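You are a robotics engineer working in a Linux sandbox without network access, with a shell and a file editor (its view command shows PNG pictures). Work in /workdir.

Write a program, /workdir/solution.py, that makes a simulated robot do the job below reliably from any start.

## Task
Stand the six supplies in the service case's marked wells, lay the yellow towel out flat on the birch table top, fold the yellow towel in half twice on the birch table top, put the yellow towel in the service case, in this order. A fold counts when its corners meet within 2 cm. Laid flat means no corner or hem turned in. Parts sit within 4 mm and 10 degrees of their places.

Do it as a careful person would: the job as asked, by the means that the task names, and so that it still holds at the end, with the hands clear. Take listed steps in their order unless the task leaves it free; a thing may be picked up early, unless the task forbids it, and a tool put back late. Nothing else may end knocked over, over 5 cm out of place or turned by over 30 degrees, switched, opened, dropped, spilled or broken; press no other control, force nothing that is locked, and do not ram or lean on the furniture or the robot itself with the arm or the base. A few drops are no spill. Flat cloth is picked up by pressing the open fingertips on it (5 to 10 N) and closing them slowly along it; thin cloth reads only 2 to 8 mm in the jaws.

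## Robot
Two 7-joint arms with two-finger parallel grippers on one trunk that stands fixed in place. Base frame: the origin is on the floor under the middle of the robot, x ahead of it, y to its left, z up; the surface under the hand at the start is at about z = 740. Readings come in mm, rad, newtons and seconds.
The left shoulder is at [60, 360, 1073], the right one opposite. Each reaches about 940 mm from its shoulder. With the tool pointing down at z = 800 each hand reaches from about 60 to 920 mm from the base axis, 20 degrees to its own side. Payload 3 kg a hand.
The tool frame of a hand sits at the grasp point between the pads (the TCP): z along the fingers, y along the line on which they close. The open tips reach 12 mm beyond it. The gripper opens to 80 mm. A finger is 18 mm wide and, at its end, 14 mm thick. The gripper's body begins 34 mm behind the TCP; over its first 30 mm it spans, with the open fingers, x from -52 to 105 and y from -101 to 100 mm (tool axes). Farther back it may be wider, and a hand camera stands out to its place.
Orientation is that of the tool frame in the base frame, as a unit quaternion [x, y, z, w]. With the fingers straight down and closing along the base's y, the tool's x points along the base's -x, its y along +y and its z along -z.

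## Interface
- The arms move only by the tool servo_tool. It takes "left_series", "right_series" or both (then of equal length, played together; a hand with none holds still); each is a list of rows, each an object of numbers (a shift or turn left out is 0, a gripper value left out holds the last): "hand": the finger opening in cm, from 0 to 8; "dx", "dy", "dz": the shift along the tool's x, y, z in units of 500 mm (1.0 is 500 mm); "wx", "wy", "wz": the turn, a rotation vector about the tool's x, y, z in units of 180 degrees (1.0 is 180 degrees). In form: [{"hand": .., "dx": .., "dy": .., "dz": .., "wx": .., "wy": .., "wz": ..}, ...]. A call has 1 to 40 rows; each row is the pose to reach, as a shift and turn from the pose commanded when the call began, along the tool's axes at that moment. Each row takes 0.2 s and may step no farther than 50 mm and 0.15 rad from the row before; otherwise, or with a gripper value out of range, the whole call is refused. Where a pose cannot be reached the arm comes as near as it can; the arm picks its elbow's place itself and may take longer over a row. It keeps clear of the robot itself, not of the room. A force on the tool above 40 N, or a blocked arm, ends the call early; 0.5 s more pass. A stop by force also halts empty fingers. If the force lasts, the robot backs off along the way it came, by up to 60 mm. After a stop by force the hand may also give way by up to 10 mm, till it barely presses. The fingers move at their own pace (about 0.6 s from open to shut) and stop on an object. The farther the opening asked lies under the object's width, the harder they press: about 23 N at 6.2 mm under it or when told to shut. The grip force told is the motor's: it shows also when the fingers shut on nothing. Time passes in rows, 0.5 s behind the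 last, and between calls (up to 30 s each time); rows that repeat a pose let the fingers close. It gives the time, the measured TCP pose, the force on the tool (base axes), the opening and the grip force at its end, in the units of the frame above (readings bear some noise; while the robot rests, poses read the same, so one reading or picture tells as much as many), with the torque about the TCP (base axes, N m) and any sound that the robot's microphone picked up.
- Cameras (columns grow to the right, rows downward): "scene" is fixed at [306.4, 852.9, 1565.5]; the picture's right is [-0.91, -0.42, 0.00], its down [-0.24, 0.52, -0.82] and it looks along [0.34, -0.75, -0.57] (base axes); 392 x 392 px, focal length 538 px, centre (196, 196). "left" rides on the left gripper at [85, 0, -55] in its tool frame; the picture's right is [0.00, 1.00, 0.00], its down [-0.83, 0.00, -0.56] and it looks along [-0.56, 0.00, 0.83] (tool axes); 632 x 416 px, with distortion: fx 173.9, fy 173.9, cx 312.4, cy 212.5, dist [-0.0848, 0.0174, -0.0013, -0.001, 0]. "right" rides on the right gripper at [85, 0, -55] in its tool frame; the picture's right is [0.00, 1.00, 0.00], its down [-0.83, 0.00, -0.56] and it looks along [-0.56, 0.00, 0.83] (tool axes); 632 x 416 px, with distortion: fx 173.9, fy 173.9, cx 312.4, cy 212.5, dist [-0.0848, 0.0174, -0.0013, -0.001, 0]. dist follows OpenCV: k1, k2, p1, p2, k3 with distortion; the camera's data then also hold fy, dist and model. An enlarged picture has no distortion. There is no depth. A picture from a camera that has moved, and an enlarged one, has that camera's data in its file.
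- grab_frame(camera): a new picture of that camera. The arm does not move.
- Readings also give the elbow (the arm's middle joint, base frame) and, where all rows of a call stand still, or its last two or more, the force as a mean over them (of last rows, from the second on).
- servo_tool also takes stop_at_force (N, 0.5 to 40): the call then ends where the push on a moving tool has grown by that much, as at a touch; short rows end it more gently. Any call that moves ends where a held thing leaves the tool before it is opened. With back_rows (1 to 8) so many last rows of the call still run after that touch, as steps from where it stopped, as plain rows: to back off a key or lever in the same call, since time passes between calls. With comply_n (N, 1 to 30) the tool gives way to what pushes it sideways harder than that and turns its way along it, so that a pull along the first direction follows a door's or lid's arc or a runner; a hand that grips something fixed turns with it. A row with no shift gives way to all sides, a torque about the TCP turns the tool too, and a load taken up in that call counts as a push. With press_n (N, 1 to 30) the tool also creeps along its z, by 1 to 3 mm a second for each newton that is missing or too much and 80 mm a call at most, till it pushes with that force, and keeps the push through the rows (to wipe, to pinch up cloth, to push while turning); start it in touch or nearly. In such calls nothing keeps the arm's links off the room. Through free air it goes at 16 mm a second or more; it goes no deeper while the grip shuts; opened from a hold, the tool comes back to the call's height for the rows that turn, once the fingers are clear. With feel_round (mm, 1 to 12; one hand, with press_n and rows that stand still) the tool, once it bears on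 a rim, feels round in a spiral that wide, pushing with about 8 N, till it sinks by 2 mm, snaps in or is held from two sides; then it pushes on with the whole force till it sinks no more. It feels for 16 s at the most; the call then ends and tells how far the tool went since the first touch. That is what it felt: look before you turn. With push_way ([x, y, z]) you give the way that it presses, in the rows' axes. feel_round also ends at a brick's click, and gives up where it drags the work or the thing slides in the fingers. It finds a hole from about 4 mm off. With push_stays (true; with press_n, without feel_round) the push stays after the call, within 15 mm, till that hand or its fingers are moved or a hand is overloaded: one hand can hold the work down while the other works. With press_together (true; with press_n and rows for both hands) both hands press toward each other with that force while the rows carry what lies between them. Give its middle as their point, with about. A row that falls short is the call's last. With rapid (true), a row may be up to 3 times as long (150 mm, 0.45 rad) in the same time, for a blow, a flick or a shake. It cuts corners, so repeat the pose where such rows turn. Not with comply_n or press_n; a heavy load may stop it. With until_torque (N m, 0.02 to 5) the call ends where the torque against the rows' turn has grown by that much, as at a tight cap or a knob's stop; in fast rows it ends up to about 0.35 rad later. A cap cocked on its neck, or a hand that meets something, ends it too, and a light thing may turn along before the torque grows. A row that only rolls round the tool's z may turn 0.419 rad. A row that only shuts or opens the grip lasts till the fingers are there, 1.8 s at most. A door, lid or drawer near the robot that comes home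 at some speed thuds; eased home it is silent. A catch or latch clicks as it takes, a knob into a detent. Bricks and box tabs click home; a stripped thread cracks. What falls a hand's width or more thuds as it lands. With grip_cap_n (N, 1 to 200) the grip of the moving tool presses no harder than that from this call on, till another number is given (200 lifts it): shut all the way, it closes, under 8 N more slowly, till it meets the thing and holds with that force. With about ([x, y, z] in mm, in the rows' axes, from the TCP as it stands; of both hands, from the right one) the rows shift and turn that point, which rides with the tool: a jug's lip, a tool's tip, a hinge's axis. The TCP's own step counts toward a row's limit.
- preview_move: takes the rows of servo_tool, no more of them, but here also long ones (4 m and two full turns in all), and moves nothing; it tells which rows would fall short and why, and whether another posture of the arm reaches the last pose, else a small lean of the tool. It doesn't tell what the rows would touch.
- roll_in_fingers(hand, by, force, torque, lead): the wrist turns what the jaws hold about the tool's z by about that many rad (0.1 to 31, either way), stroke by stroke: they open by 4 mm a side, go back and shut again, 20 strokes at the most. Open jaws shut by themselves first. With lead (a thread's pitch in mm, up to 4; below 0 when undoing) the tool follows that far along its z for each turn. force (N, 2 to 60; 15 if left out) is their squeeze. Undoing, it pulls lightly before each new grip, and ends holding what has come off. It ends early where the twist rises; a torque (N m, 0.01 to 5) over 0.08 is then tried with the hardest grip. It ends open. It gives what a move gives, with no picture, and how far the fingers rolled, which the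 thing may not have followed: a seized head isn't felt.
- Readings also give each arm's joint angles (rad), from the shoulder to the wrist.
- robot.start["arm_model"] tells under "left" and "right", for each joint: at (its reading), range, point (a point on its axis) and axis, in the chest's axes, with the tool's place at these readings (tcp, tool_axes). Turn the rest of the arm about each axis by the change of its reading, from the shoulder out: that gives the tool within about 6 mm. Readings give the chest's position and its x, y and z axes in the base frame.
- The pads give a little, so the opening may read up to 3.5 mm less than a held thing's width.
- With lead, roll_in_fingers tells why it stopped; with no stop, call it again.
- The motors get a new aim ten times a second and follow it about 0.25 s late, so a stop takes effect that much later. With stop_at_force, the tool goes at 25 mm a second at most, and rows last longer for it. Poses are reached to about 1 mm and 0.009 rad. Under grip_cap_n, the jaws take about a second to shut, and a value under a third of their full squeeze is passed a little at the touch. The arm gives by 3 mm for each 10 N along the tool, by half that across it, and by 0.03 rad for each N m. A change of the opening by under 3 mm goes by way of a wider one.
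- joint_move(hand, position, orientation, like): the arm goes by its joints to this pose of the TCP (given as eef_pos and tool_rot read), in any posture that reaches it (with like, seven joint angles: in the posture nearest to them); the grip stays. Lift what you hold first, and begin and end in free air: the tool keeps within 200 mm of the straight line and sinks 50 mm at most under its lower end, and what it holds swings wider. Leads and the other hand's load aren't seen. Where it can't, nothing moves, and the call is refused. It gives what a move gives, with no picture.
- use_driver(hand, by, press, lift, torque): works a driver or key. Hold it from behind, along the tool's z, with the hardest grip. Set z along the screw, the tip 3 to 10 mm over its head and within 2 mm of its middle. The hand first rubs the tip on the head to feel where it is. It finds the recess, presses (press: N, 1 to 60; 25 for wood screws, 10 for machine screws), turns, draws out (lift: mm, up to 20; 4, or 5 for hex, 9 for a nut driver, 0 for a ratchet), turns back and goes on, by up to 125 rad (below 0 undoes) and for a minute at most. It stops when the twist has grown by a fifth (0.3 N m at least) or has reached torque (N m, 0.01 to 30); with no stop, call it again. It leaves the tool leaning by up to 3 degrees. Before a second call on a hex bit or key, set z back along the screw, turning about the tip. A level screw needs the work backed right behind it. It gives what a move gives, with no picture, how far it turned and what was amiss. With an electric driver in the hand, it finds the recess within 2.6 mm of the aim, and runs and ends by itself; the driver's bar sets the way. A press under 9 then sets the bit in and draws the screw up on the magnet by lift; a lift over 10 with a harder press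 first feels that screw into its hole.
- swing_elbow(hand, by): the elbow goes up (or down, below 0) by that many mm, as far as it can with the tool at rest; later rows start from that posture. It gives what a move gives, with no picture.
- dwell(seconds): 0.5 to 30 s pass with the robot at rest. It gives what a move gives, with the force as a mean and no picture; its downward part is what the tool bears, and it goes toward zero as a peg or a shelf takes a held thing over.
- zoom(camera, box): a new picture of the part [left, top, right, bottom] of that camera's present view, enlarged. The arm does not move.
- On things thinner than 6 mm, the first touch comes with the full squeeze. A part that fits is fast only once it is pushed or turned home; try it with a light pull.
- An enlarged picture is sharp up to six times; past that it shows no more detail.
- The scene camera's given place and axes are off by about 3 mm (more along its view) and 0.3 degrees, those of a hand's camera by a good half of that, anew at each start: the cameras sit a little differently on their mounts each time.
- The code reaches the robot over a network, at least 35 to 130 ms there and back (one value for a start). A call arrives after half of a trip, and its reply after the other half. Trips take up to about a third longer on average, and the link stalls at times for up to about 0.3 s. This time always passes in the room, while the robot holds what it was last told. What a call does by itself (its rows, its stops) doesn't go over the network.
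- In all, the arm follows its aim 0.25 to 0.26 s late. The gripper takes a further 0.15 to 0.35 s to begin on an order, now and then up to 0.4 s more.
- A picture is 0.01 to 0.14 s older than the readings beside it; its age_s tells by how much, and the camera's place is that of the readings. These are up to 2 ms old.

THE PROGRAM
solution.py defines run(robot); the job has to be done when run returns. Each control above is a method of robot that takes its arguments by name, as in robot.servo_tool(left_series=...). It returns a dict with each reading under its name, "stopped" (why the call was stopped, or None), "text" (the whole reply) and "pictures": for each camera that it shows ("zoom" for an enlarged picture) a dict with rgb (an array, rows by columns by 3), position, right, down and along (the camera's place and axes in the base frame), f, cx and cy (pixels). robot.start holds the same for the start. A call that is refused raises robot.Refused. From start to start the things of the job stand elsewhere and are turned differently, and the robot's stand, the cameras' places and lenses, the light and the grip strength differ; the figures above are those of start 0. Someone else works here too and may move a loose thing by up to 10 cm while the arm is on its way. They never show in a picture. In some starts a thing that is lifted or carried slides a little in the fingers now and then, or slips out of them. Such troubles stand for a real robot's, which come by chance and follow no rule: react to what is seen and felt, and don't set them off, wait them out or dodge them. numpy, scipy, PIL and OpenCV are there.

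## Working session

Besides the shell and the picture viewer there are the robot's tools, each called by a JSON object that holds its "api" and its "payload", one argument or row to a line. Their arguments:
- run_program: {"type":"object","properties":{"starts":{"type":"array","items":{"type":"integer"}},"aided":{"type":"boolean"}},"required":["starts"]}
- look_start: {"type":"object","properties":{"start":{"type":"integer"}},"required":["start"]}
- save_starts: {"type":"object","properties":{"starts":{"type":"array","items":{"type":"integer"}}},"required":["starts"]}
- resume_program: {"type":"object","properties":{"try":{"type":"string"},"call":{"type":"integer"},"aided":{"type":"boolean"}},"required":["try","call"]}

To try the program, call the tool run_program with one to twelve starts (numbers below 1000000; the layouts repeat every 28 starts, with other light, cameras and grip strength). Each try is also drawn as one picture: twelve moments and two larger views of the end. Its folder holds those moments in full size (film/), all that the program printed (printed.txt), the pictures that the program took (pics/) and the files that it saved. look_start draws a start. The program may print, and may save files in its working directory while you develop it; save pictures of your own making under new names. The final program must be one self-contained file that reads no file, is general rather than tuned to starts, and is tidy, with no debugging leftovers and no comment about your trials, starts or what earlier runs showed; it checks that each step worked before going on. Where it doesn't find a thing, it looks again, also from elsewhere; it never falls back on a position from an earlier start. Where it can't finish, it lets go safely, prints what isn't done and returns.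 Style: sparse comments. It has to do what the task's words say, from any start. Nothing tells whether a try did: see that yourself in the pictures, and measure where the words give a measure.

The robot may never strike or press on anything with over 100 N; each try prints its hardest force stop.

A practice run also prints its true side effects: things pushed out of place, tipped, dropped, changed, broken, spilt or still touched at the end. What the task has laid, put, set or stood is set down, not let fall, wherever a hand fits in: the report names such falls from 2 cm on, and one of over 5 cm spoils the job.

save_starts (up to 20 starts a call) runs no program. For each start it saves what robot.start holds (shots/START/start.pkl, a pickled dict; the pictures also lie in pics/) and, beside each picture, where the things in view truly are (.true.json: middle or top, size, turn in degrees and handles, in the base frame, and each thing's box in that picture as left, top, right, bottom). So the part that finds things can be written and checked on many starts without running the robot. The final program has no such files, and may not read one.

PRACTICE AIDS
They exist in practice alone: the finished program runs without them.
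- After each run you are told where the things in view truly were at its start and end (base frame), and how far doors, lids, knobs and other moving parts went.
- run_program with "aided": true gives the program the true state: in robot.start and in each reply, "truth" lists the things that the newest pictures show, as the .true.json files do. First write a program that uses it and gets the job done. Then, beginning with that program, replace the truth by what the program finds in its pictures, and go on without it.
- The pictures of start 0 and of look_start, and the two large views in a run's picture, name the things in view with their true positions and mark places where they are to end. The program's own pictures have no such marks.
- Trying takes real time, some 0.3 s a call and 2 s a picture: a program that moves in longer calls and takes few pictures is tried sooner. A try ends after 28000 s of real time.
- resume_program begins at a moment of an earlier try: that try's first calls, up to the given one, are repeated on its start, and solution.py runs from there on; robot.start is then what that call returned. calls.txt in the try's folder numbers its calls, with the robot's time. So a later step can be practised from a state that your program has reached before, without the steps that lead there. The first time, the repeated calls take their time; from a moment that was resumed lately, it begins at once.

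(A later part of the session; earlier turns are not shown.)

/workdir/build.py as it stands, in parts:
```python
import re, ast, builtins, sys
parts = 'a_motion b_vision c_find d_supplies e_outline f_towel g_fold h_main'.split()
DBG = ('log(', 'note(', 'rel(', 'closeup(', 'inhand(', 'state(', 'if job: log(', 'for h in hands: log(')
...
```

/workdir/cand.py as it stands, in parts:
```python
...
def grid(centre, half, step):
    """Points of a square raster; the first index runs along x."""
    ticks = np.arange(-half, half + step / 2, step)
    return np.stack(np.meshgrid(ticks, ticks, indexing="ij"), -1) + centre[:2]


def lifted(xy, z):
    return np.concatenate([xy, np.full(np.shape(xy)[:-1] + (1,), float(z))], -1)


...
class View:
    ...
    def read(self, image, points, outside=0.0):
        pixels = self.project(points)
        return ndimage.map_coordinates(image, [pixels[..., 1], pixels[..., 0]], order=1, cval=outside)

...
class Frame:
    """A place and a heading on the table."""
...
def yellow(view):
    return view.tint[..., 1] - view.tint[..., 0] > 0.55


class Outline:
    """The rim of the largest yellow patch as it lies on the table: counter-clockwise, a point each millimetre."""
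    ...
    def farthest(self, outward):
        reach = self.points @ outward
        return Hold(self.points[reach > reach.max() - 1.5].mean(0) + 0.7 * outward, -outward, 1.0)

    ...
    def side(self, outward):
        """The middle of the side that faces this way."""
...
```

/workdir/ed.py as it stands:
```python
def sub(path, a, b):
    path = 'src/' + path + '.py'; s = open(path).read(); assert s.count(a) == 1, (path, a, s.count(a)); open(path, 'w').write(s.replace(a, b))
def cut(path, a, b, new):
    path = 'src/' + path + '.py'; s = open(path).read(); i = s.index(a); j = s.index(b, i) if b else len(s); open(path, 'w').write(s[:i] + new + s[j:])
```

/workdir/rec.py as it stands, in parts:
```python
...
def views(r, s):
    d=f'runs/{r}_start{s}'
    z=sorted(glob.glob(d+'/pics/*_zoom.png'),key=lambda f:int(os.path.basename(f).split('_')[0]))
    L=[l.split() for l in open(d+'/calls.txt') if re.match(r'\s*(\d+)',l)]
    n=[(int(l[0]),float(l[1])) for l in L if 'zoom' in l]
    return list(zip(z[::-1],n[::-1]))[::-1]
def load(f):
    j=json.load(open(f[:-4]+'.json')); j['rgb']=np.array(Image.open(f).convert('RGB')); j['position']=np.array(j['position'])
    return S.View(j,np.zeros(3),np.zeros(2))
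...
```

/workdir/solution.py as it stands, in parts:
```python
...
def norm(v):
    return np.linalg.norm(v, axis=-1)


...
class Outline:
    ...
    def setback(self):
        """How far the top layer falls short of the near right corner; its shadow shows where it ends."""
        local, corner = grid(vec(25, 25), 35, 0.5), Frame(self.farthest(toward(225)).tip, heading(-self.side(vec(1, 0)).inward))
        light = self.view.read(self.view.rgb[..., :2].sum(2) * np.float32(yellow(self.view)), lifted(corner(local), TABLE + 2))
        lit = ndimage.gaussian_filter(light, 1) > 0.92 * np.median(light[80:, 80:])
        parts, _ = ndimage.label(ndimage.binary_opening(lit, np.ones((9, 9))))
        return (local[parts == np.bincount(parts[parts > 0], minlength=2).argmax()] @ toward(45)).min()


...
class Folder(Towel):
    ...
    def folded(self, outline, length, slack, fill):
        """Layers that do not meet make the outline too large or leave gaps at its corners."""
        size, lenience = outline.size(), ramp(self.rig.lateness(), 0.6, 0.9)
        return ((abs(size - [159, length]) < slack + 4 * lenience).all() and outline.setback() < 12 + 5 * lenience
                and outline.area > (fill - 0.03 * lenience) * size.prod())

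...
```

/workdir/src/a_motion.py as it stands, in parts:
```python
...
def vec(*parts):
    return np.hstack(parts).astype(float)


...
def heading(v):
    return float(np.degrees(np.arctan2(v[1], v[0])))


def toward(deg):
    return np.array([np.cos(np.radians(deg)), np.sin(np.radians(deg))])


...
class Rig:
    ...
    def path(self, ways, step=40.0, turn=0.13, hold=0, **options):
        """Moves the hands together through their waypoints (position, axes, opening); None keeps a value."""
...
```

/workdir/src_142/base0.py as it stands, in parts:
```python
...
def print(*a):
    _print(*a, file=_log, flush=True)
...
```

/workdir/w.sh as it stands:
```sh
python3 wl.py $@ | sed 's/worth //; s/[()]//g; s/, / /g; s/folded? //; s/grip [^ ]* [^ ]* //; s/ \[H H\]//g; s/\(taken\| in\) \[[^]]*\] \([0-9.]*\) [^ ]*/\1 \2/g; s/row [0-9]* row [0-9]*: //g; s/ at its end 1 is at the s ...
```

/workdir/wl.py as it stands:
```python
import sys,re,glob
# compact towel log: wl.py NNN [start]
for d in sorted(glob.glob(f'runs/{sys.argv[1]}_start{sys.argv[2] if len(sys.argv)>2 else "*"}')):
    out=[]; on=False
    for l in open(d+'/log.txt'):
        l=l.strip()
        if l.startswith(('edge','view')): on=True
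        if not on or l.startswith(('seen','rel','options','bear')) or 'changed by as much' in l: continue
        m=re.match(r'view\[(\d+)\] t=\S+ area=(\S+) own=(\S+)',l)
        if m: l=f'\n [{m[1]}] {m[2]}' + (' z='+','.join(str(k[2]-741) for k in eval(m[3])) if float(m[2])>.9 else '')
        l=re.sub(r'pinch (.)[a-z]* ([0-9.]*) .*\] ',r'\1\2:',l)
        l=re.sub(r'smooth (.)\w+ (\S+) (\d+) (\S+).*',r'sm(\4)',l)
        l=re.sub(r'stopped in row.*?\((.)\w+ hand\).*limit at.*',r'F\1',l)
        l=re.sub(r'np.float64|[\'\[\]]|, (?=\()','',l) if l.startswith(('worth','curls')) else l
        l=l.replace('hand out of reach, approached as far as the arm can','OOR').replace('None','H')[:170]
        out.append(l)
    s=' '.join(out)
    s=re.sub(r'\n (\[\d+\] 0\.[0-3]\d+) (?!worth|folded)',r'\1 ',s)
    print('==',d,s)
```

```bash
cd /workdir && cp solution_142.py solution.py; sh w.sh 144 | grep -v '^ \[[0-9]*\] 0\.[0-9]* \(r\|l\|$\)' | cut -c1-170
```

```text
== runs/144_start105 edge 236.0 247.37714547316995 
 [13] 0.300 c2:78 0.4c1:29 -0.6c0:4 0.5c3:2 0.7 4 89 117 l0.06:1.8 
 [81] 0.644 c1:2 0.9c2:112 0.6c3:3 0.5c0:2 0.9 1 185 195 r0.11:2.3 
 [135] 1.004 z=2,0,0,1 c0:3 1.0c1:4 0.7c2:2 0.9c3:2 0.9 0 309 314 curls c0:3 1c1:4 -3c2:2 0c3:2 4 l6:2.8 r6:2.6 [[31,-33,52],[-20,36,16]] 
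 [158] 0.506 [159.7 320.4] 0.969 23.0 pairs=[2,3,317,318,318,317] END 158
== runs/144_start133 edge 236.0 245.50152050764444 
 [18] 0.300 c2:77 0.4c1:28 -0.4c0:3 0.5c3:2 0.7 3 86 115 l0.06:2.2 
 [83] 0.960 z=0,9,2,0 c1:2 0.9c0:3 1.0c3:37 -0.2c2:0 0.8 1 278 298 
 [86] 0.960 z=0,9,2,0 c1:2 1.0c0:3 0.9c3:35 -0.3c2:1 0.9 1 279 300 hem -1 -2 296 [95] Fr r6:2.7 REFUSED joint_move it found no way there; nothing moved l6:2.9 taut 299 2.
 [122] 1.004 z=0,9,2,0 c1:3 0.9c0:4 0.9c3:30 -0.3c2:1 0.9 1 282 301 smc3:29 
 [132] 0.993 z=0,9,2,0 c1:2 0.9c0:4 1.0c3:34 -0.2c2:1 0.9 1 278 297 hem -1 2 314 r6:2.9 l6:2.6 taut 292 2.5 2.9 
 [161] 0.900 c1:1 0.4c0:5 1.0c3:2 0.8c2:2 0.8 1 260 261 r4:3.3 
 [192] 0.478 [197] Fl l6:2.8 taut 400 2.7 3.2 [H 0] 
 [236] 1.008 z=0,1,0,0 c3:12 -0.1c2:4 0.6c1:2 0.8c0:1 0.8 1 298 314 smc3:13 
 [248] 1.004 z=0,1,0,0 c3:13 0.0c2:3 0.6c1:2 0.8c0:1 0.8 1 297 314 l6:2.9 r6:2.8 [[17,-14,38],[-19,37,14]] 
 [269] 0.505 [161.6 319.8] 0.958 14.1 pairs=[3,23,315,301,318,298] END 269
== runs/144_start161 edge 234.0 245.88388892210423 
 [15] 0.299 c2:79 0.4c1:33 -0.5c0:5 0.5c3:3 0.7 4 88 116 l0.06:1.7 
 [80] 0.614 c1:4 0.9c2:83 0.8c3:5 0.6c0:1 0.5 3 218 225 r0.08:1.4 
 [136] 0.867 c2:8 0.8c1:6 -0.1c0:5 0.9c3:1 1.0 1 245 255 hem -1 1 316 r6:2.8 [143] left OOR: the arm would meet the other arm; short by 28.0 mm and 0.035 rad REFUSED join
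 [167] 0.893 c2:7 0.7c1:6 -0.2c0:4 0.9c3:2 0.8 2 242 254 r4:2.0 
 [240] 0.921 z=2,11,1,0 c0:2 1.0c3:3 0.6c2:20 0.1c1:18 -0.2 3 285 293 smc1:16 smc1:89 
 [262] 0.968 z=4,9,1,1 c0:3 0.9c3:3 0.7c2:20 0.1c1:3 0.3 2 290 297 hem -1 -86 300 r6:2.2 [274] left OOR: the arm would meet the other arm; short by 37.0 mm and 0.052 rad 
 [284] 0.829 c0:2 1.0c3:2 0.6c2:22 -0.2c1:1 0.8 2 228 220 r0.02:1.4 
 [348] 0.502 c3:2 0.9c0:4 -0.2c2:3 0.4 4 293 280 [351] left OOR: the arm would meet the other arm; short by 25.0 mm and 0.017 rad REFUSED joint_move it found no way there
== runs/144_start189 edge 238.0 246.232155270833 
 [13] 0.299 c2:78 0.4c1:46 -1.0c0:3 0.6c3:1 0.7 3 111 134 l0.06:10.8 
 [76] 0.709 c1:24 -0.2c2:87 0.9c3:1 0.7c0:2 0.9 2 214 214 hem -1 -2 256 r6:13.7 [87] Fr l6:2.8 taut 242 2.8 5.5 [H 0] [102] Fr [106] Fr 
 [116] 0.584 c1:25 -0.2c2:76 0.9c3:2 0.6c0:2 0.8 3 234 235 r4:2.5 [141] 0.363 l6:3.2 taut 339 3.2 2.4 [H 0] 
 [185] 0.895 c1:29 0.7c2:4 0.6c3:2 0.8c0:3 0.9 0 274 284 hem -1 8 277 r6:2.6 l6:3.0 taut 273 3.2 2.6 
 [214] 0.915 z=0,19,0,3 c1:29 0.8c2:4 0.6c3:2 0.8c0:2 0.9 1 277 286 hem -1 8 277 r6:10.5 l6:2.7 taut 269 2.7 4.1 
 [244] 0.977 z=0,21,0,3 c1:25 0.0c2:3 0.7c3:1 0.6c0:2 0.8 1 281 293 smc1:28 
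 [255] 0.991 z=0,12,0,3 c1:4 0.8c2:3 0.6c3:1 0.7c0:2 0.7 0 307 312 curls c1:4 12c2:3 -3c3:1 2c0:2 0 l6:2.7 r6:2.8 [[32,-32,43],[-22,40,15]] 
 [278] 0.504 [158.8 321.1] 0.969 2.8 pairs=[312,314,5,3,317,309] strip [-23.3 -63.7] -0.2 
 [291] 0.503 [157.9 320.1] 0.975 0.4 pairs=[309,309,4,3,312,306] strip [-1.5 -1.7] 18.2 level 754.8 notch 20 2 3 3 3 2 1 1 1 notch 2 2 6 14 14 4 1 1 1 ridge [4.4 2.6] not
 [334] 0.291 [183.4 197.4] 0.788 0.7 pairs=[7,14,89,83,92,80] END 334
== runs/144_start21 edge 236.0 246.02156642798764 
 [13] 0.300 c2:77 0.4c1:31 -0.6c0:4 0.5c3:3 0.7 3 92 119 l0.06:2.2 
 [81] 0.672 c1:1 0.9c2:92 0.8c3:3 0.6c0:2 0.9 1 211 218 r0.11:2.6 [92] 0.358 l6:3.1 taut 386 2.7 2.5 [H 0] 
 [132] 0.487 c2:4 0.9c1:5 0.6c3:48 -0.3c3:2 0.9 1 49 64 r0.06:0.8 
 [190] 0.405 c0:3 0.8c3:34 -0.5c1:51 0.7c1:93 -0.5 3 121 116 r0.08:2.1 
 [246] 0.795 c0:4 0.9c1:5 0.9c2:12 0.6c3:2 0.2 3 239 249 hem -1 5 307 r6:2.5 l6:2.8 taut 285 2.8 2.5 
 [281] 1.005 z=0,0,0,0 c0:3 0.9c1:5 1.0c2:2 1.0c3:17 -0.0 1 299 311 [284] left OOR: the arm would meet the other arm; short by 13.0 mm and 0.017 rad REFUSED joint_move it
 [296] 0.999 z=0,0,0,0 c0:3 0.9c1:6 0.9c2:2 0.9c3:17 0.1 1 296 311 l6:2.8 r6:2.9 [[42,-46,55],[21,-40,15]] 
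 [319] 0.504 [161.3 322.8] 0.949 1.4 pairs=[2,19,317,304,318,303] strip [-26.7 -62.6] -0.5 
 [333] 0.502 [159.9 319.2] 0.964 0.0 pairs=[2,20,312,299,313,298] strip [-0.1 -3.5] 17.8 level 755.4 notch 21 15 13 10 8 7 6 6 5 notch 10 11 10 8 6 5 4 3 3 level 755.4 no
== runs/144_start217 edge 236.0 246.5270932014755 
 [12] 0.299 c2:78 0.4c1:31 -0.5c0:5 0.5c3:3 0.7 4 88 116 l0.06:2.0 
 [72] 0.666 c1:4 0.9c2:79 0.8c3:4 0.6c0:0 0.9 2 222 228 r0.08:1.6 
 [129] 0.999 z=0,0,0,1 c0:2 0.9c1:4 0.6c2:3 0.8c3:1 0.9 0 306 311 curls c0:2 -5c1:4 -2c2:3 -2c3:1 1 l6:2.5 r6:2.8 [[17,-17,49],[-19,36,15]] 
 [152] 0.502 [160.5 319.8] 0.958 1.4 pairs=[4,2,314,317,317,314] strip [-25.1 -65.4] 1.5 
 [165] 0.499 [159.  317.8] 0.967 0.4 pairs=[3,2,309,312,312,310] strip [-4.2 -1. ] 19.8 level 755.4 notch 20 13 12 10 8 6 6 5 5 notch 6 8 8 6 5 4 3 3 3 level 755.4 notch 
 [220] 0.260 [163.8 164. ] 0.948 0.7 pairs=[13,2,10,12,12,13] 
 [223] 0.260 [163.9 164. ] 0.948 0.7 pairs=[13,2,10,12,12,13] 
 [238] 0.262 [163.5 164.6] 0.954 0.4 pairs=[12,3,10,12,12,13] taken 6.0 pairs=[13,3,10,12,12,13] in 4.2 pairs=[6,4,9,10,8,13] 
 [256] 0.273 [165.6 168.8] 0.956 1.8 pairs=[6,5,10,10,7,14] END 256
== runs/144_start49 edge 238.0 245.87197776911722 
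 [14] 0.299 c2:76 0.4c1:30 -0.6c0:2 0.5c3:0 0.7 3 90 118 l0.08:1.7 
 [87] 0.478 c1:8 0.3c2:118 0.7c3:1 0.7c0:2 0.6 3 178 174 r0.02:2.3 [107] 0.374 
 [114] 0.371 c2:90 -0.4c2:4 0.3c0:39 0.7c1:71 0.7 3 90 90 r0.11:2.6 [127] 0.270 
 [135] 0.276 c2:3 0.6c0:43 0.2c1:92 -1.2c3:72 0.7 2 92 87 r0.11:2.2 [147] 0.353 l6:2.8 taut 318 2.8 2.2 [H 0] [162] 0.335 r3.5:2.1 taut 216 2.5 2.1 
 [189] 0.772 c3:3 0.7c2:7 0.9c1:3 0.4c0:3 -0.1 4 246 245 hem -1 -91 246 r6:3.1 [204] left OOR: the arm would meet the other arm; short by 23.0 mm and 0.035 rad REFUSED jo
 [214] 0.712 c3:3 0.9c2:7 0.8c1:3 0.5c0:4 -0.0 4 200 198 r4:2.8 [239] 0.383 l6:3.1 taut 393 2.9 2.8 [H 0] 
 [281] 0.491 c3:3 0.9c2:5 -0.5c0:51 -0.3c0:3 0.7 2 49 59 r0.11:2.1 
 [349] 0.782 c1:26 0.7c0:3 0.7c3:16 0.9c2:1 0.4 1 232 235 hem -1 1 309 r6:2.8 
== runs/144_start50 edge 236.0 244.98559600414387 
 [12] 0.241 c2:68 -0.5c1:52 -0.5c0:2 0.2c3:25 0.3 6 123 136 r0.11:2.6 
 [65] 0.805 c0:3 0.9c3:3 0.7c2:63 -0.3c1:42 -0.0 2 231 256 hem 1 -73 309 [73] Fr [76] Fr r6:2.8 l6:2.6 taut 284 2.6 2.4 
 [104] 1.003 z=0,6,2,1 c1:2 0.8c0:5 0.8c3:3 0.9c2:1 0.9 0 307 312 curls c1:2 4c0:5 -2c3:3 0c2:1 0 l6:2.6 r6:2.8 [[15,-21,29],[-23,45,15]] 
 [127] 0.504 [160.5 317.7] 0.969 1.1 pairs=[10,4,311,316,316,311] strip [-26.5 -65.2] 0.2 
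 [141] 0.502 [159.8 317.6] 0.97 0.4 pairs=[9,3,307,312,311,308] strip [-0.2 -1.3] 19.4 level 755.0 notch 19 2 2 2 2 2 2 2 2 notch 2 3 4 10 15 7 4 3 3 ridge [4.1 5.4] notc
 [184] 0.260 [161.6 163.2] 0.965 1.1 pairs=[8,3,13,4,7,12] 
 [187] 0.260 [161.2 163.8] 0.964 0.7 pairs=[8,3,13,4,7,12] 
 [199] 0.260 [161.8 163.3] 0.965 1.1 pairs=[8,3,13,4,7,12] taken 5.0 pairs=[8,3,12,3,5,11] in 4.0 pairs=[4,14,13,4,16,4] 
 [219] 0.261 [164.4 168. ] 0.925 1.1 pairs=[4,14,14,4,17,4] END 219
== runs/144_start77 edge 234.0 246.51963135771422 
 [14] 0.301 c2:80 0.4c1:29 -0.5c0:5 0.5c3:3 0.7 4 89 117 l0.06:2.1 
 [76] 0.676 c1:5 0.8c2:93 0.8c3:4 0.7c0:3 0.8 1 210 217 r0.11:2.4 
 [130] 1.013 z=9,16,0,2 c2:4 0.9c1:4 0.7c0:5 0.9c3:3 0.9 0 313 315 curls c2:4 -2c1:4 12c0:5 7c3:3 3 hem -1 3 316 r6:2.5 l6:2.9 taut 294 3.0 2.5 
 [162] 1.012 z=9,15,0,1 c2:3 1.0c1:3 0.8c0:5 0.8c3:3 0.9 0 314 315 curls c2:3 -2c1:3 12c0:5 7c3:3 2 l6:3.1 r6:2.7 [[26,-28,50],[-19,35,16]] 
 [185] 0.508 [161. 320.] 0.967 15.2 pairs=[316,318,3,6,319,315] END 185
== runs/144_start85 edge 238.0 245.475297742277 
 [13] 0.221 c2:24 0.4c1:18 -0.6c0:7 0.5c3:30 -0.3 5 107 122 l0.08:2.2 
 [82] 0.463 c1:93 -0.8c1:3 0.5c3:1 0.8c2:23 0.6 4 91 99 r0.04:1.9 
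 [144] 0.814 c2:3 -0.9c3:4 0.7c0:20 0.4c1:3 0.8 4 259 265 hem -1 -92 308 r6:2.5 l6:0.1 l8:2.4 [170] stopped in row 4 left hand: the arm was blocked arm near the other arm
 [190] 0.857 c1:3 0.8c2:1 0.7c3:0 0.7c0:18 0.6 0 235 241 hem 1 16 307 l6:2.7 r6:2.9 taut 290 2.7 2.9 
 [222] 1.003 z=0,0,2,0 c1:3 0.8c2:3 0.9c3:1 0.9c0:2 0.8 0 308 312 curls c1:3 -2c2:3 1c3:1 2c0:2 0 l6:3.0 r6:2.6 [[35,-42,52],[5,-14,9]] 
 [246] 0.504 [160.  318.8] 0.968 1.4 pairs=[316,317,4,3,316,317] strip [-24.1 -66.6] 0.5 
 [261] 0.501 [158.6 317.5] 0.974 0.4 pairs=[311,312,3,3,312,312] strip [-1.4 -2.7] 19.3 level 755.2 notch 18 2 2 2 2 2 2 2 2 notch 2 3 6 15 17 10 6 5 5 ridge [4.3 8.1] no
 [302] 0.260 [161.1 162.4] 0.972 1.1 pairs=[10,4,4,3,6,8] 
 [305] 0.260 [161.7 162.4] 0.969 1.1 pairs=[10,4,4,3,6,8] 
 [318] 0.260 [161.5 163.1] 0.968 1.1 pairs=[9,4,4,2,5,8] taken 7.8 pairs=[10,4,4,2,6,9] in 3.4 pairs=[5,2,2,8,7,4] 
 [342] 0.261 [165.  165.7] 0.936 1.8 pairs=[5,1,3,7,6,4] END 342
```

```bash
cd /workdir && cat > sb.py <<'E'
from rec import *
from scipy import ndimage
T=[]
for r,s,c in ((144,105,158),(144,77,185),(144,133,269),(143,77,164),(142,25,521),(141,72,475),(142,23,1010),(142,23,696),(144,217,152)):
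    f=[f for f,(k,t) in views(r,s) if k<=c][-1]; v=load(f); o=S.Outline(v)
    local,corner=S.grid(S.vec(25,25),35,0.5),S.Frame(o.farthest(S.toward(225)).tip,S.heading(-o.side(S.vec(1,0)).inward))
    P=S.lifted(corner(local),742)
    light=v.read(v.rgb[...,:2].sum(2)*np.float32(S.yellow(v)),P); rel=ndimage.gaussian_filter(light,1)/np.median(light[80:,80:])
    im=np.dstack([v.read(np.float32(v.rgb[...,k]),P) for k in range(3)]).astype(np.uint8)
    out=[]
    for th in (0.92,0.88,0.84,0.8):
        parts,_=ndimage.label(ndimage.binary_opening(rel>th,np.ones((9,9))))
        out.append(round(float((local[parts==np.bincount(parts[parts>0],minlength=2).argmax()]@S.toward(45)).min()),1))
    print(r,s,c,out)
    T.append(np.vstack([im[::-1,::-1],np.dstack([np.uint8(np.clip((rel-0.6)*500,0,255))]*3)[::-1,::-1]]))
Image.fromarray(np.hstack(T)).resize((1650,366)).save('v/a.png')
E
python3 sb.py
```

```text
144 105 158 [22.6, 0.7, 0.7, 0.4]
144 77 185 [14.8, 0.7, 0.7, 0.4]
144 133 269 [14.5, 11.3, 9.5, 0.4]
143 77 164 [14.5, 0.7, 0.4, 0.4]
142 25 521 [13.1, 12.4, 9.9, 0.4]
141 72 475 [13.1, 10.3, 7.1, 2.5]
142 23 1010 [9.2, 8.5, 7.8, 0.4]
142 23 696 [12.0, 11.0, 0.7, 0.7]
144 217 152 [1.1, 0.7, 0.7, 0.4]
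```

View /workdir/v/a.png

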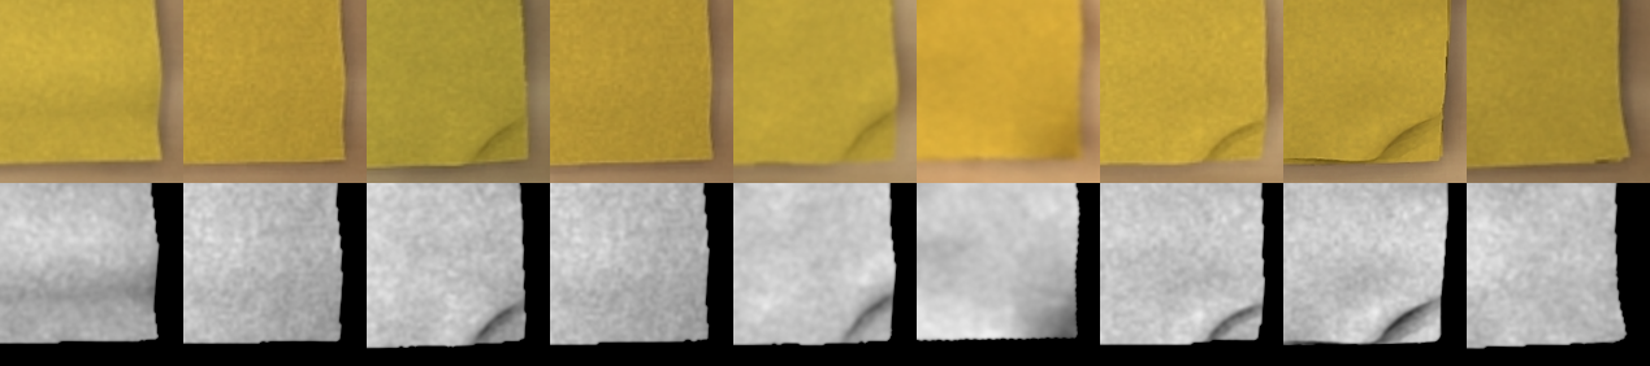

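```bash
cd /workdir && cat > sb2.py <<'E'
from rec import *
from scipy import ndimage
from multiprocessing import Pool
def sb(f):
    v=load(f); o=S.Outline(v)
    local,corner=S.grid(S.vec(25,25),35,0.5),S.Frame(o.farthest(S.toward(225)).tip,S.heading(-o.side(S.vec(1,0)).inward))
    light=v.read(v.rgb[...,:2].sum(2)*np.float32(S.yellow(v)),S.lifted(corner(local),742)); rel=ndimage.gaussian_filter(light,1)/np.median(light[80:,80:])
    out=[]
    for th in (0.92,0.9,0.88):
        parts,_=ndimage.label(ndimage.binary_opening(rel>th,np.ones((9,9))))
        out.append(round(float((local[parts==np.bincount(parts[parts>0],minlength=2).argmax()]@S.toward(45)).min()),1))
    return out,o
def one(d):
    r,s=re.match(r'runs/(\d+)_start(\d+)',d).groups(); res=[]
    if not os.path.exists(d+'/log.txt'): return res
    V=views(r,s)
    for l in open(d+'/log.txt'):
        m=re.match(r'view\[(\d+)\]',l)
        if m: c=int(m[1])
        if 'folded?' in l:
            p=sorted(eval(l.split('pairs=')[1]))
            try: out,o=sb([f for f,(k,t) in V if k<=c][-1])
            except Exception: continue
            size=o.size()
            if size[0]>174 or 174<size[1]<300: continue
            res.append((p[1] if size[1]>250 else p[-1],'half' if size[1]>250 else 'bay' if o.middle[0]>550 else 'quar',r,s,c,out))
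    return res
if __name__=='__main__':
    D=[d for r in range(134,145) for d in glob.glob(f'runs/{r}_start*')]
    R=sorted(sum(Pool(8).map(one,D),[])); print(len(R))
    for x in R:
        if x[0]>=19 or max(x[-1])>7: print(*x)
E
OMP_NUM_THREADS=1 timeout 150 python3 sb2.py
```

```text
212
3 half 144 105 158 [22.6, 1.1, 0.7]
5 half 143 77 164 [14.5, 1.8, 0.7]
6 half 144 77 185 [14.8, 8.1, 0.7]
13 bay 136 29 432 [8.1, 1.4, 1.4]
13 bay 141 61 450 [10.3, 9.9, 1.1]
13 half 136 62 604 [10.3, 7.1, 0.7]
15 bay 136 70 456 [7.8, 7.1, 2.1]
15 bay 141 56 522 [7.1, 6.7, 6.4]
17 half 141 72 475 [13.1, 11.3, 10.3]
17 half 141 72 478 [13.4, 12.0, 11.0]
17 quar 138 61 594 [9.5, 8.8, 7.4]
18 half 141 72 462 [8.8, 7.1, 4.2]
19 half 144 21 319 [1.4, 1.1, 0.7]
20 half 138 62 340 [9.5, 8.8, 8.8]
20 half 138 62 352 [10.3, 9.9, 9.2]
20 half 144 21 333 [0.0, -0.4, -0.4]
20 quar 138 58 345 [4.2, 3.2, 3.2]
20 quar 138 58 355 [4.9, 3.9, 2.8]
20 quar 138 58 367 [5.3, 3.9, 3.5]
21 bay 138 45 512 [16.3, 15.9, 15.9]
21 quar 138 45 468 [13.1, 13.1, 13.1]
21 quar 138 45 479 [13.4, 13.1, 13.1]
21 quar 138 45 492 [13.1, 13.1, 12.7]
22 bay 136 45 403 [14.5, 14.1, 2.8]
22 quar 136 45 383 [1.1, 0.7, 0.7]
23 half 138 64 458 [12.0, 11.0, 10.6]
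23 half 138 64 471 [14.5, 12.4, 11.7]
23 half 144 133 269 [14.5, 11.7, 11.3]
23 quar 136 45 360 [1.1, 0.7, 0.7]
23 quar 136 45 371 [0.7, 0.7, 0.7]
23 quar 136 62 678 [0.7, 0.7, 0.7]
24 quar 136 62 411 [0.7, 0.7, 0.7]
24 quar 136 62 422 [6.7, 0.7, 0.7]
24 quar 136 62 434 [0.7, 0.7, 0.7]
24 quar 138 56 454 [1.4, 1.4, 1.1]
25 quar 138 56 432 [1.4, 1.4, 1.1]
25 quar 138 56 442 [1.1, 1.1, 1.1]
31 quar 138 69 442 [1.1, 0.7, 0.7]
34 quar 138 37 347 [0.7, 0.7, 0.7]
34 quar 138 37 358 [0.7, 0.7, 0.7]
34 quar 138 37 372 [1.1, 1.1, 0.7]
38 bay 138 58 392 [26.2, 24.4, 23.7]
40 quar 136 40 399 [7.4, 0.7, 0.7]
46 quar 138 64 511 [0.7, 0.7, 0.7]
```

```bash
cd /workdir && python3 - <<'E'
from ed import *
sub('e_outline', '> 0.92 * np.median(light[80:, 80:])', '> 0.9 * np.median(light[80:, 80:])')
sub('g_fold', 'outline.setback() < 12 + 5 * lenience', 'outline.setback() < 11 + 5 * lenience')
E
python3 build.py && diff solution_142.py solution.py | grep '^[<>]' | cut -c1-140; grep -n -i "truth\|pickle\|open(\|log(\|trial\|debug\|start [0-9]" solution.py; python3 - <<'E'
import itertools, numpy as np, rec, solution as N
rec.S = N
class R:
    def lateness(s): return 0
F = N.Folder.__new__(N.Folder); F.rig = R()
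for s in (18,19,20,22,23,24,25,26,27):
    o = N.Outline(rec.load(rec.views(142, s)[-1][0])); print(s, F.folded(o,159,14,0.885), round(o.setback(),1), end='; ')
K={18:[[549,19,753],[551,17,752],[555,16,748],[550,22,759]],19:[[533,-13,755],[528,-11,751],[528,-14,750],[530,-15,748]],20:[[553,-41,750],[553,-43,748],[558,-40,755],[550,-38,750]],22:[[538,31,748],[551,28,760],[534,31,751],[536,30,750]],23:[[552,15,749],[558,26,751],[557,19,765],[553,14,748]],24:[[530,36,748],[533,42,758],[525,41,755],[526,37,751]],25:[[551,12,752],[563,10,753],[552,7,748],[553,11,750]],26:[[556,5,752],[555,6,750],[564,3,749],[562,5,754]],27:[[548,70,750],[547,66,748],[553,66,755],[545,65,752]]}
print('\n',{s:round(max(float(np.linalg.norm(np.subtract(a,b))) for a,b in itertools.combinations(k,2)),1) for s,k in K.items()})
E
```

```text
undefined {'trouble'}
unused defs []
1606 lines
< ALLOTTED = 3600
> ALLOTTED = 7200
<         lit = ndimage.gaussian_filter(light, 1) > 0.92 * np.median(light[80:, 80:])
>         lit = ndimage.gaussian_filter(light, 1) > 0.9 * np.median(light[80:, 80:])
<         self.zone = vec(max(492 - 45 * ramp(-y, 290, 390), self.edge + 195), y)
>         # Beside a case that stands far to the right, the left arm works at full stretch.
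>         self.strain = ramp(-y, 410, 490)
>         self.zone = vec(max(492 - 45 * ramp(-y, 290, 390), self.edge + 195), y + 8 * self.strain)
<         self.tried = []
>         self.tried, self.repeats = [], 0
>                 if way > 0 and self.strain:
>                     continue
<         def pose(x, z, tilt, aside=0, lean=6 * ramp(-y * way, 300, 380)):
>         def pose(x, z, tilt, aside=0, lean=6 * ramp(-y * way, 300, 380) + 10 * self.strain):
<             lean, drop = 22 * ramp(-y, 150, 330), 290 if gathered else 262
<             start = reached(self.edge + 550, drop, 35, -20, lean)
<             course = [(start - 30, 310, 35, -20, lean), (start, drop, 35, -20, lean), (start - 100, drop - 40, 30, -20, lean)]
>             drop, (tilt, *stance) = 290 if gathered else 262, vec(35, -20, 22 * ramp(-y, 150, 330)) + 12 * self.strain
>             start = reached(self.edge + 550, drop, tilt, *stance)
>             course = [(start - 30, 310, tilt, *stance), (start, drop, tilt, *stance), (start - 100, drop - 40, 30, *stance)]
>         if self.strain:
>             hopeful = hem and share > 0.7 and self.repeats < 1 + (share > 0.9)
>         self.repeats = self.repeats + 1 if hopeful else 0
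<             self.lay(-way if turn_over else way)
>             self.lay(-way if turn_over and not self.strain else way)
<         if not self.straddle({h: (vec(s.tip + 16 * s.inward, CLOTH + 6), ori(heading(s.inward)), 48) for h, s in sides.items()}):
>         for leans in ((0, 0), (7, 0), (14, 0)):
>             poses = {h: (vec(s.tip + 16 * s.inward, CLOTH + 6), ori(heading(s.inward), lean), 48)
>                      for (h, s), lean in zip(sides.items(), leans)}
>             if stretch("left", *poses["left"][:2]) < 697:
>                 break
>         if not self.straddle(poses):
<         if not self.comb(172, 0):
>         if not self.comb(172, 0, leans):
<     def take_folded(self, outline, depth):
>     def take_folded(self, hand, outline, depth):
<         rig.park("right")
<         self.hover("left", sweep[0][0] + 50 * UP, *sweep[0][1:])
<         rig.move("left", *sweep[0], step=15)
<         if not self.bear(left=6):
>         rig.park(OTHER[hand])
>         self.hover(hand, sweep[0][0] + 50 * UP, *sweep[0][1:])
>         rig.move(hand, *sweep[0], step=15)
>         if not self.bear(**{hand: 6}):
<         sunk = (rig.aim["left"][0] - sweep[0][0])[2]
<         stopped = rig.play({"left": [(p + sunk * UP, r, gap) for p, r, gap in sweep + sweep[-1:] * 3]})
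<         return not stopped and 2.5 < rig.gap("left") < 20
>         sunk = (rig.aim[hand][0] - sweep[0][0])[2]
>         stopped = rig.play({hand: [(p + sunk * UP, r, gap) for p, r, gap in sweep + sweep[-1:] * 3]})
>         return not stopped and 2.5 < rig.gap(hand) < 20
<     def draw_in(self):
>     def draw_in(self, hand):
<         r = next((r for r in leans if in_reach("left", vec(self.case(50, 12), RIM), r)), leans[-1])
>         r = next((r for r in leans if in_reach(hand, vec(self.case(50, 12), RIM), r)), leans[-1])
<         if not rig.path({"left": way}, step=8):
<             rig.play({"left": [(p + (gap / 2 - 4) * vec(toward(line), 0), r, gap) for gap in (8, 12, 16, 20, 24, 24, 24)]})
>         if not rig.path({hand: way}, step=8):
>             rig.play({hand: [(p + (gap / 2 - 4) * vec(toward(line), 0), r, gap) for gap in (8, 12, 16, 20, 24, 24, 24)]})
<         size, lenience = outline.size(), ramp(self.rig.lateness(), 0.6, 0.9)
<         return ((abs(size - [159, length]) < slack + 4 * lenience).all() and outline.setback() < 12 + 5 * lenience
>         size, lenience = outline.size(), ramp(self.rig.lateness(), 0.3, 0.45)
>         return ((abs(size - [159, length]) < slack + 4 * lenience).all() and outline.setback() < 11 + 5 * lenience
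<         place = self.case(-220, -138)
>         place, (hand, slant) = self.case(-220, -138), ("right", 14) if self.strain > 0.3 else ("left", 0)
<                 self.line_up(outline, place, self.case.yaw)
<             elif self.take_folded(outline, depth):
<                 self.draw_in()
>                 self.line_up(outline, place, self.case.yaw + slant)
>             elif self.take_folded(hand, outline, depth):
>                 self.draw_in(hand)
<         for attempt in range(6):
>         for attempt in range(10):
247:    level = np.log(rgb.astype(np.float32) + 4)
18 True 2.5; 19 True 3.2; 20 True 4.2; 22 True 2.1; 23 True 7.1; 24 True 9.5; 25 True 9.2; 26 True 4.2; 27 True 4.9; 
 {18: 13.5, 19: 7.9, 20: 9.6, 22: 19.5, 23: 18.2, 24: 12.0, 25: 12.4, 26: 9.5, 27: 9.2}
```

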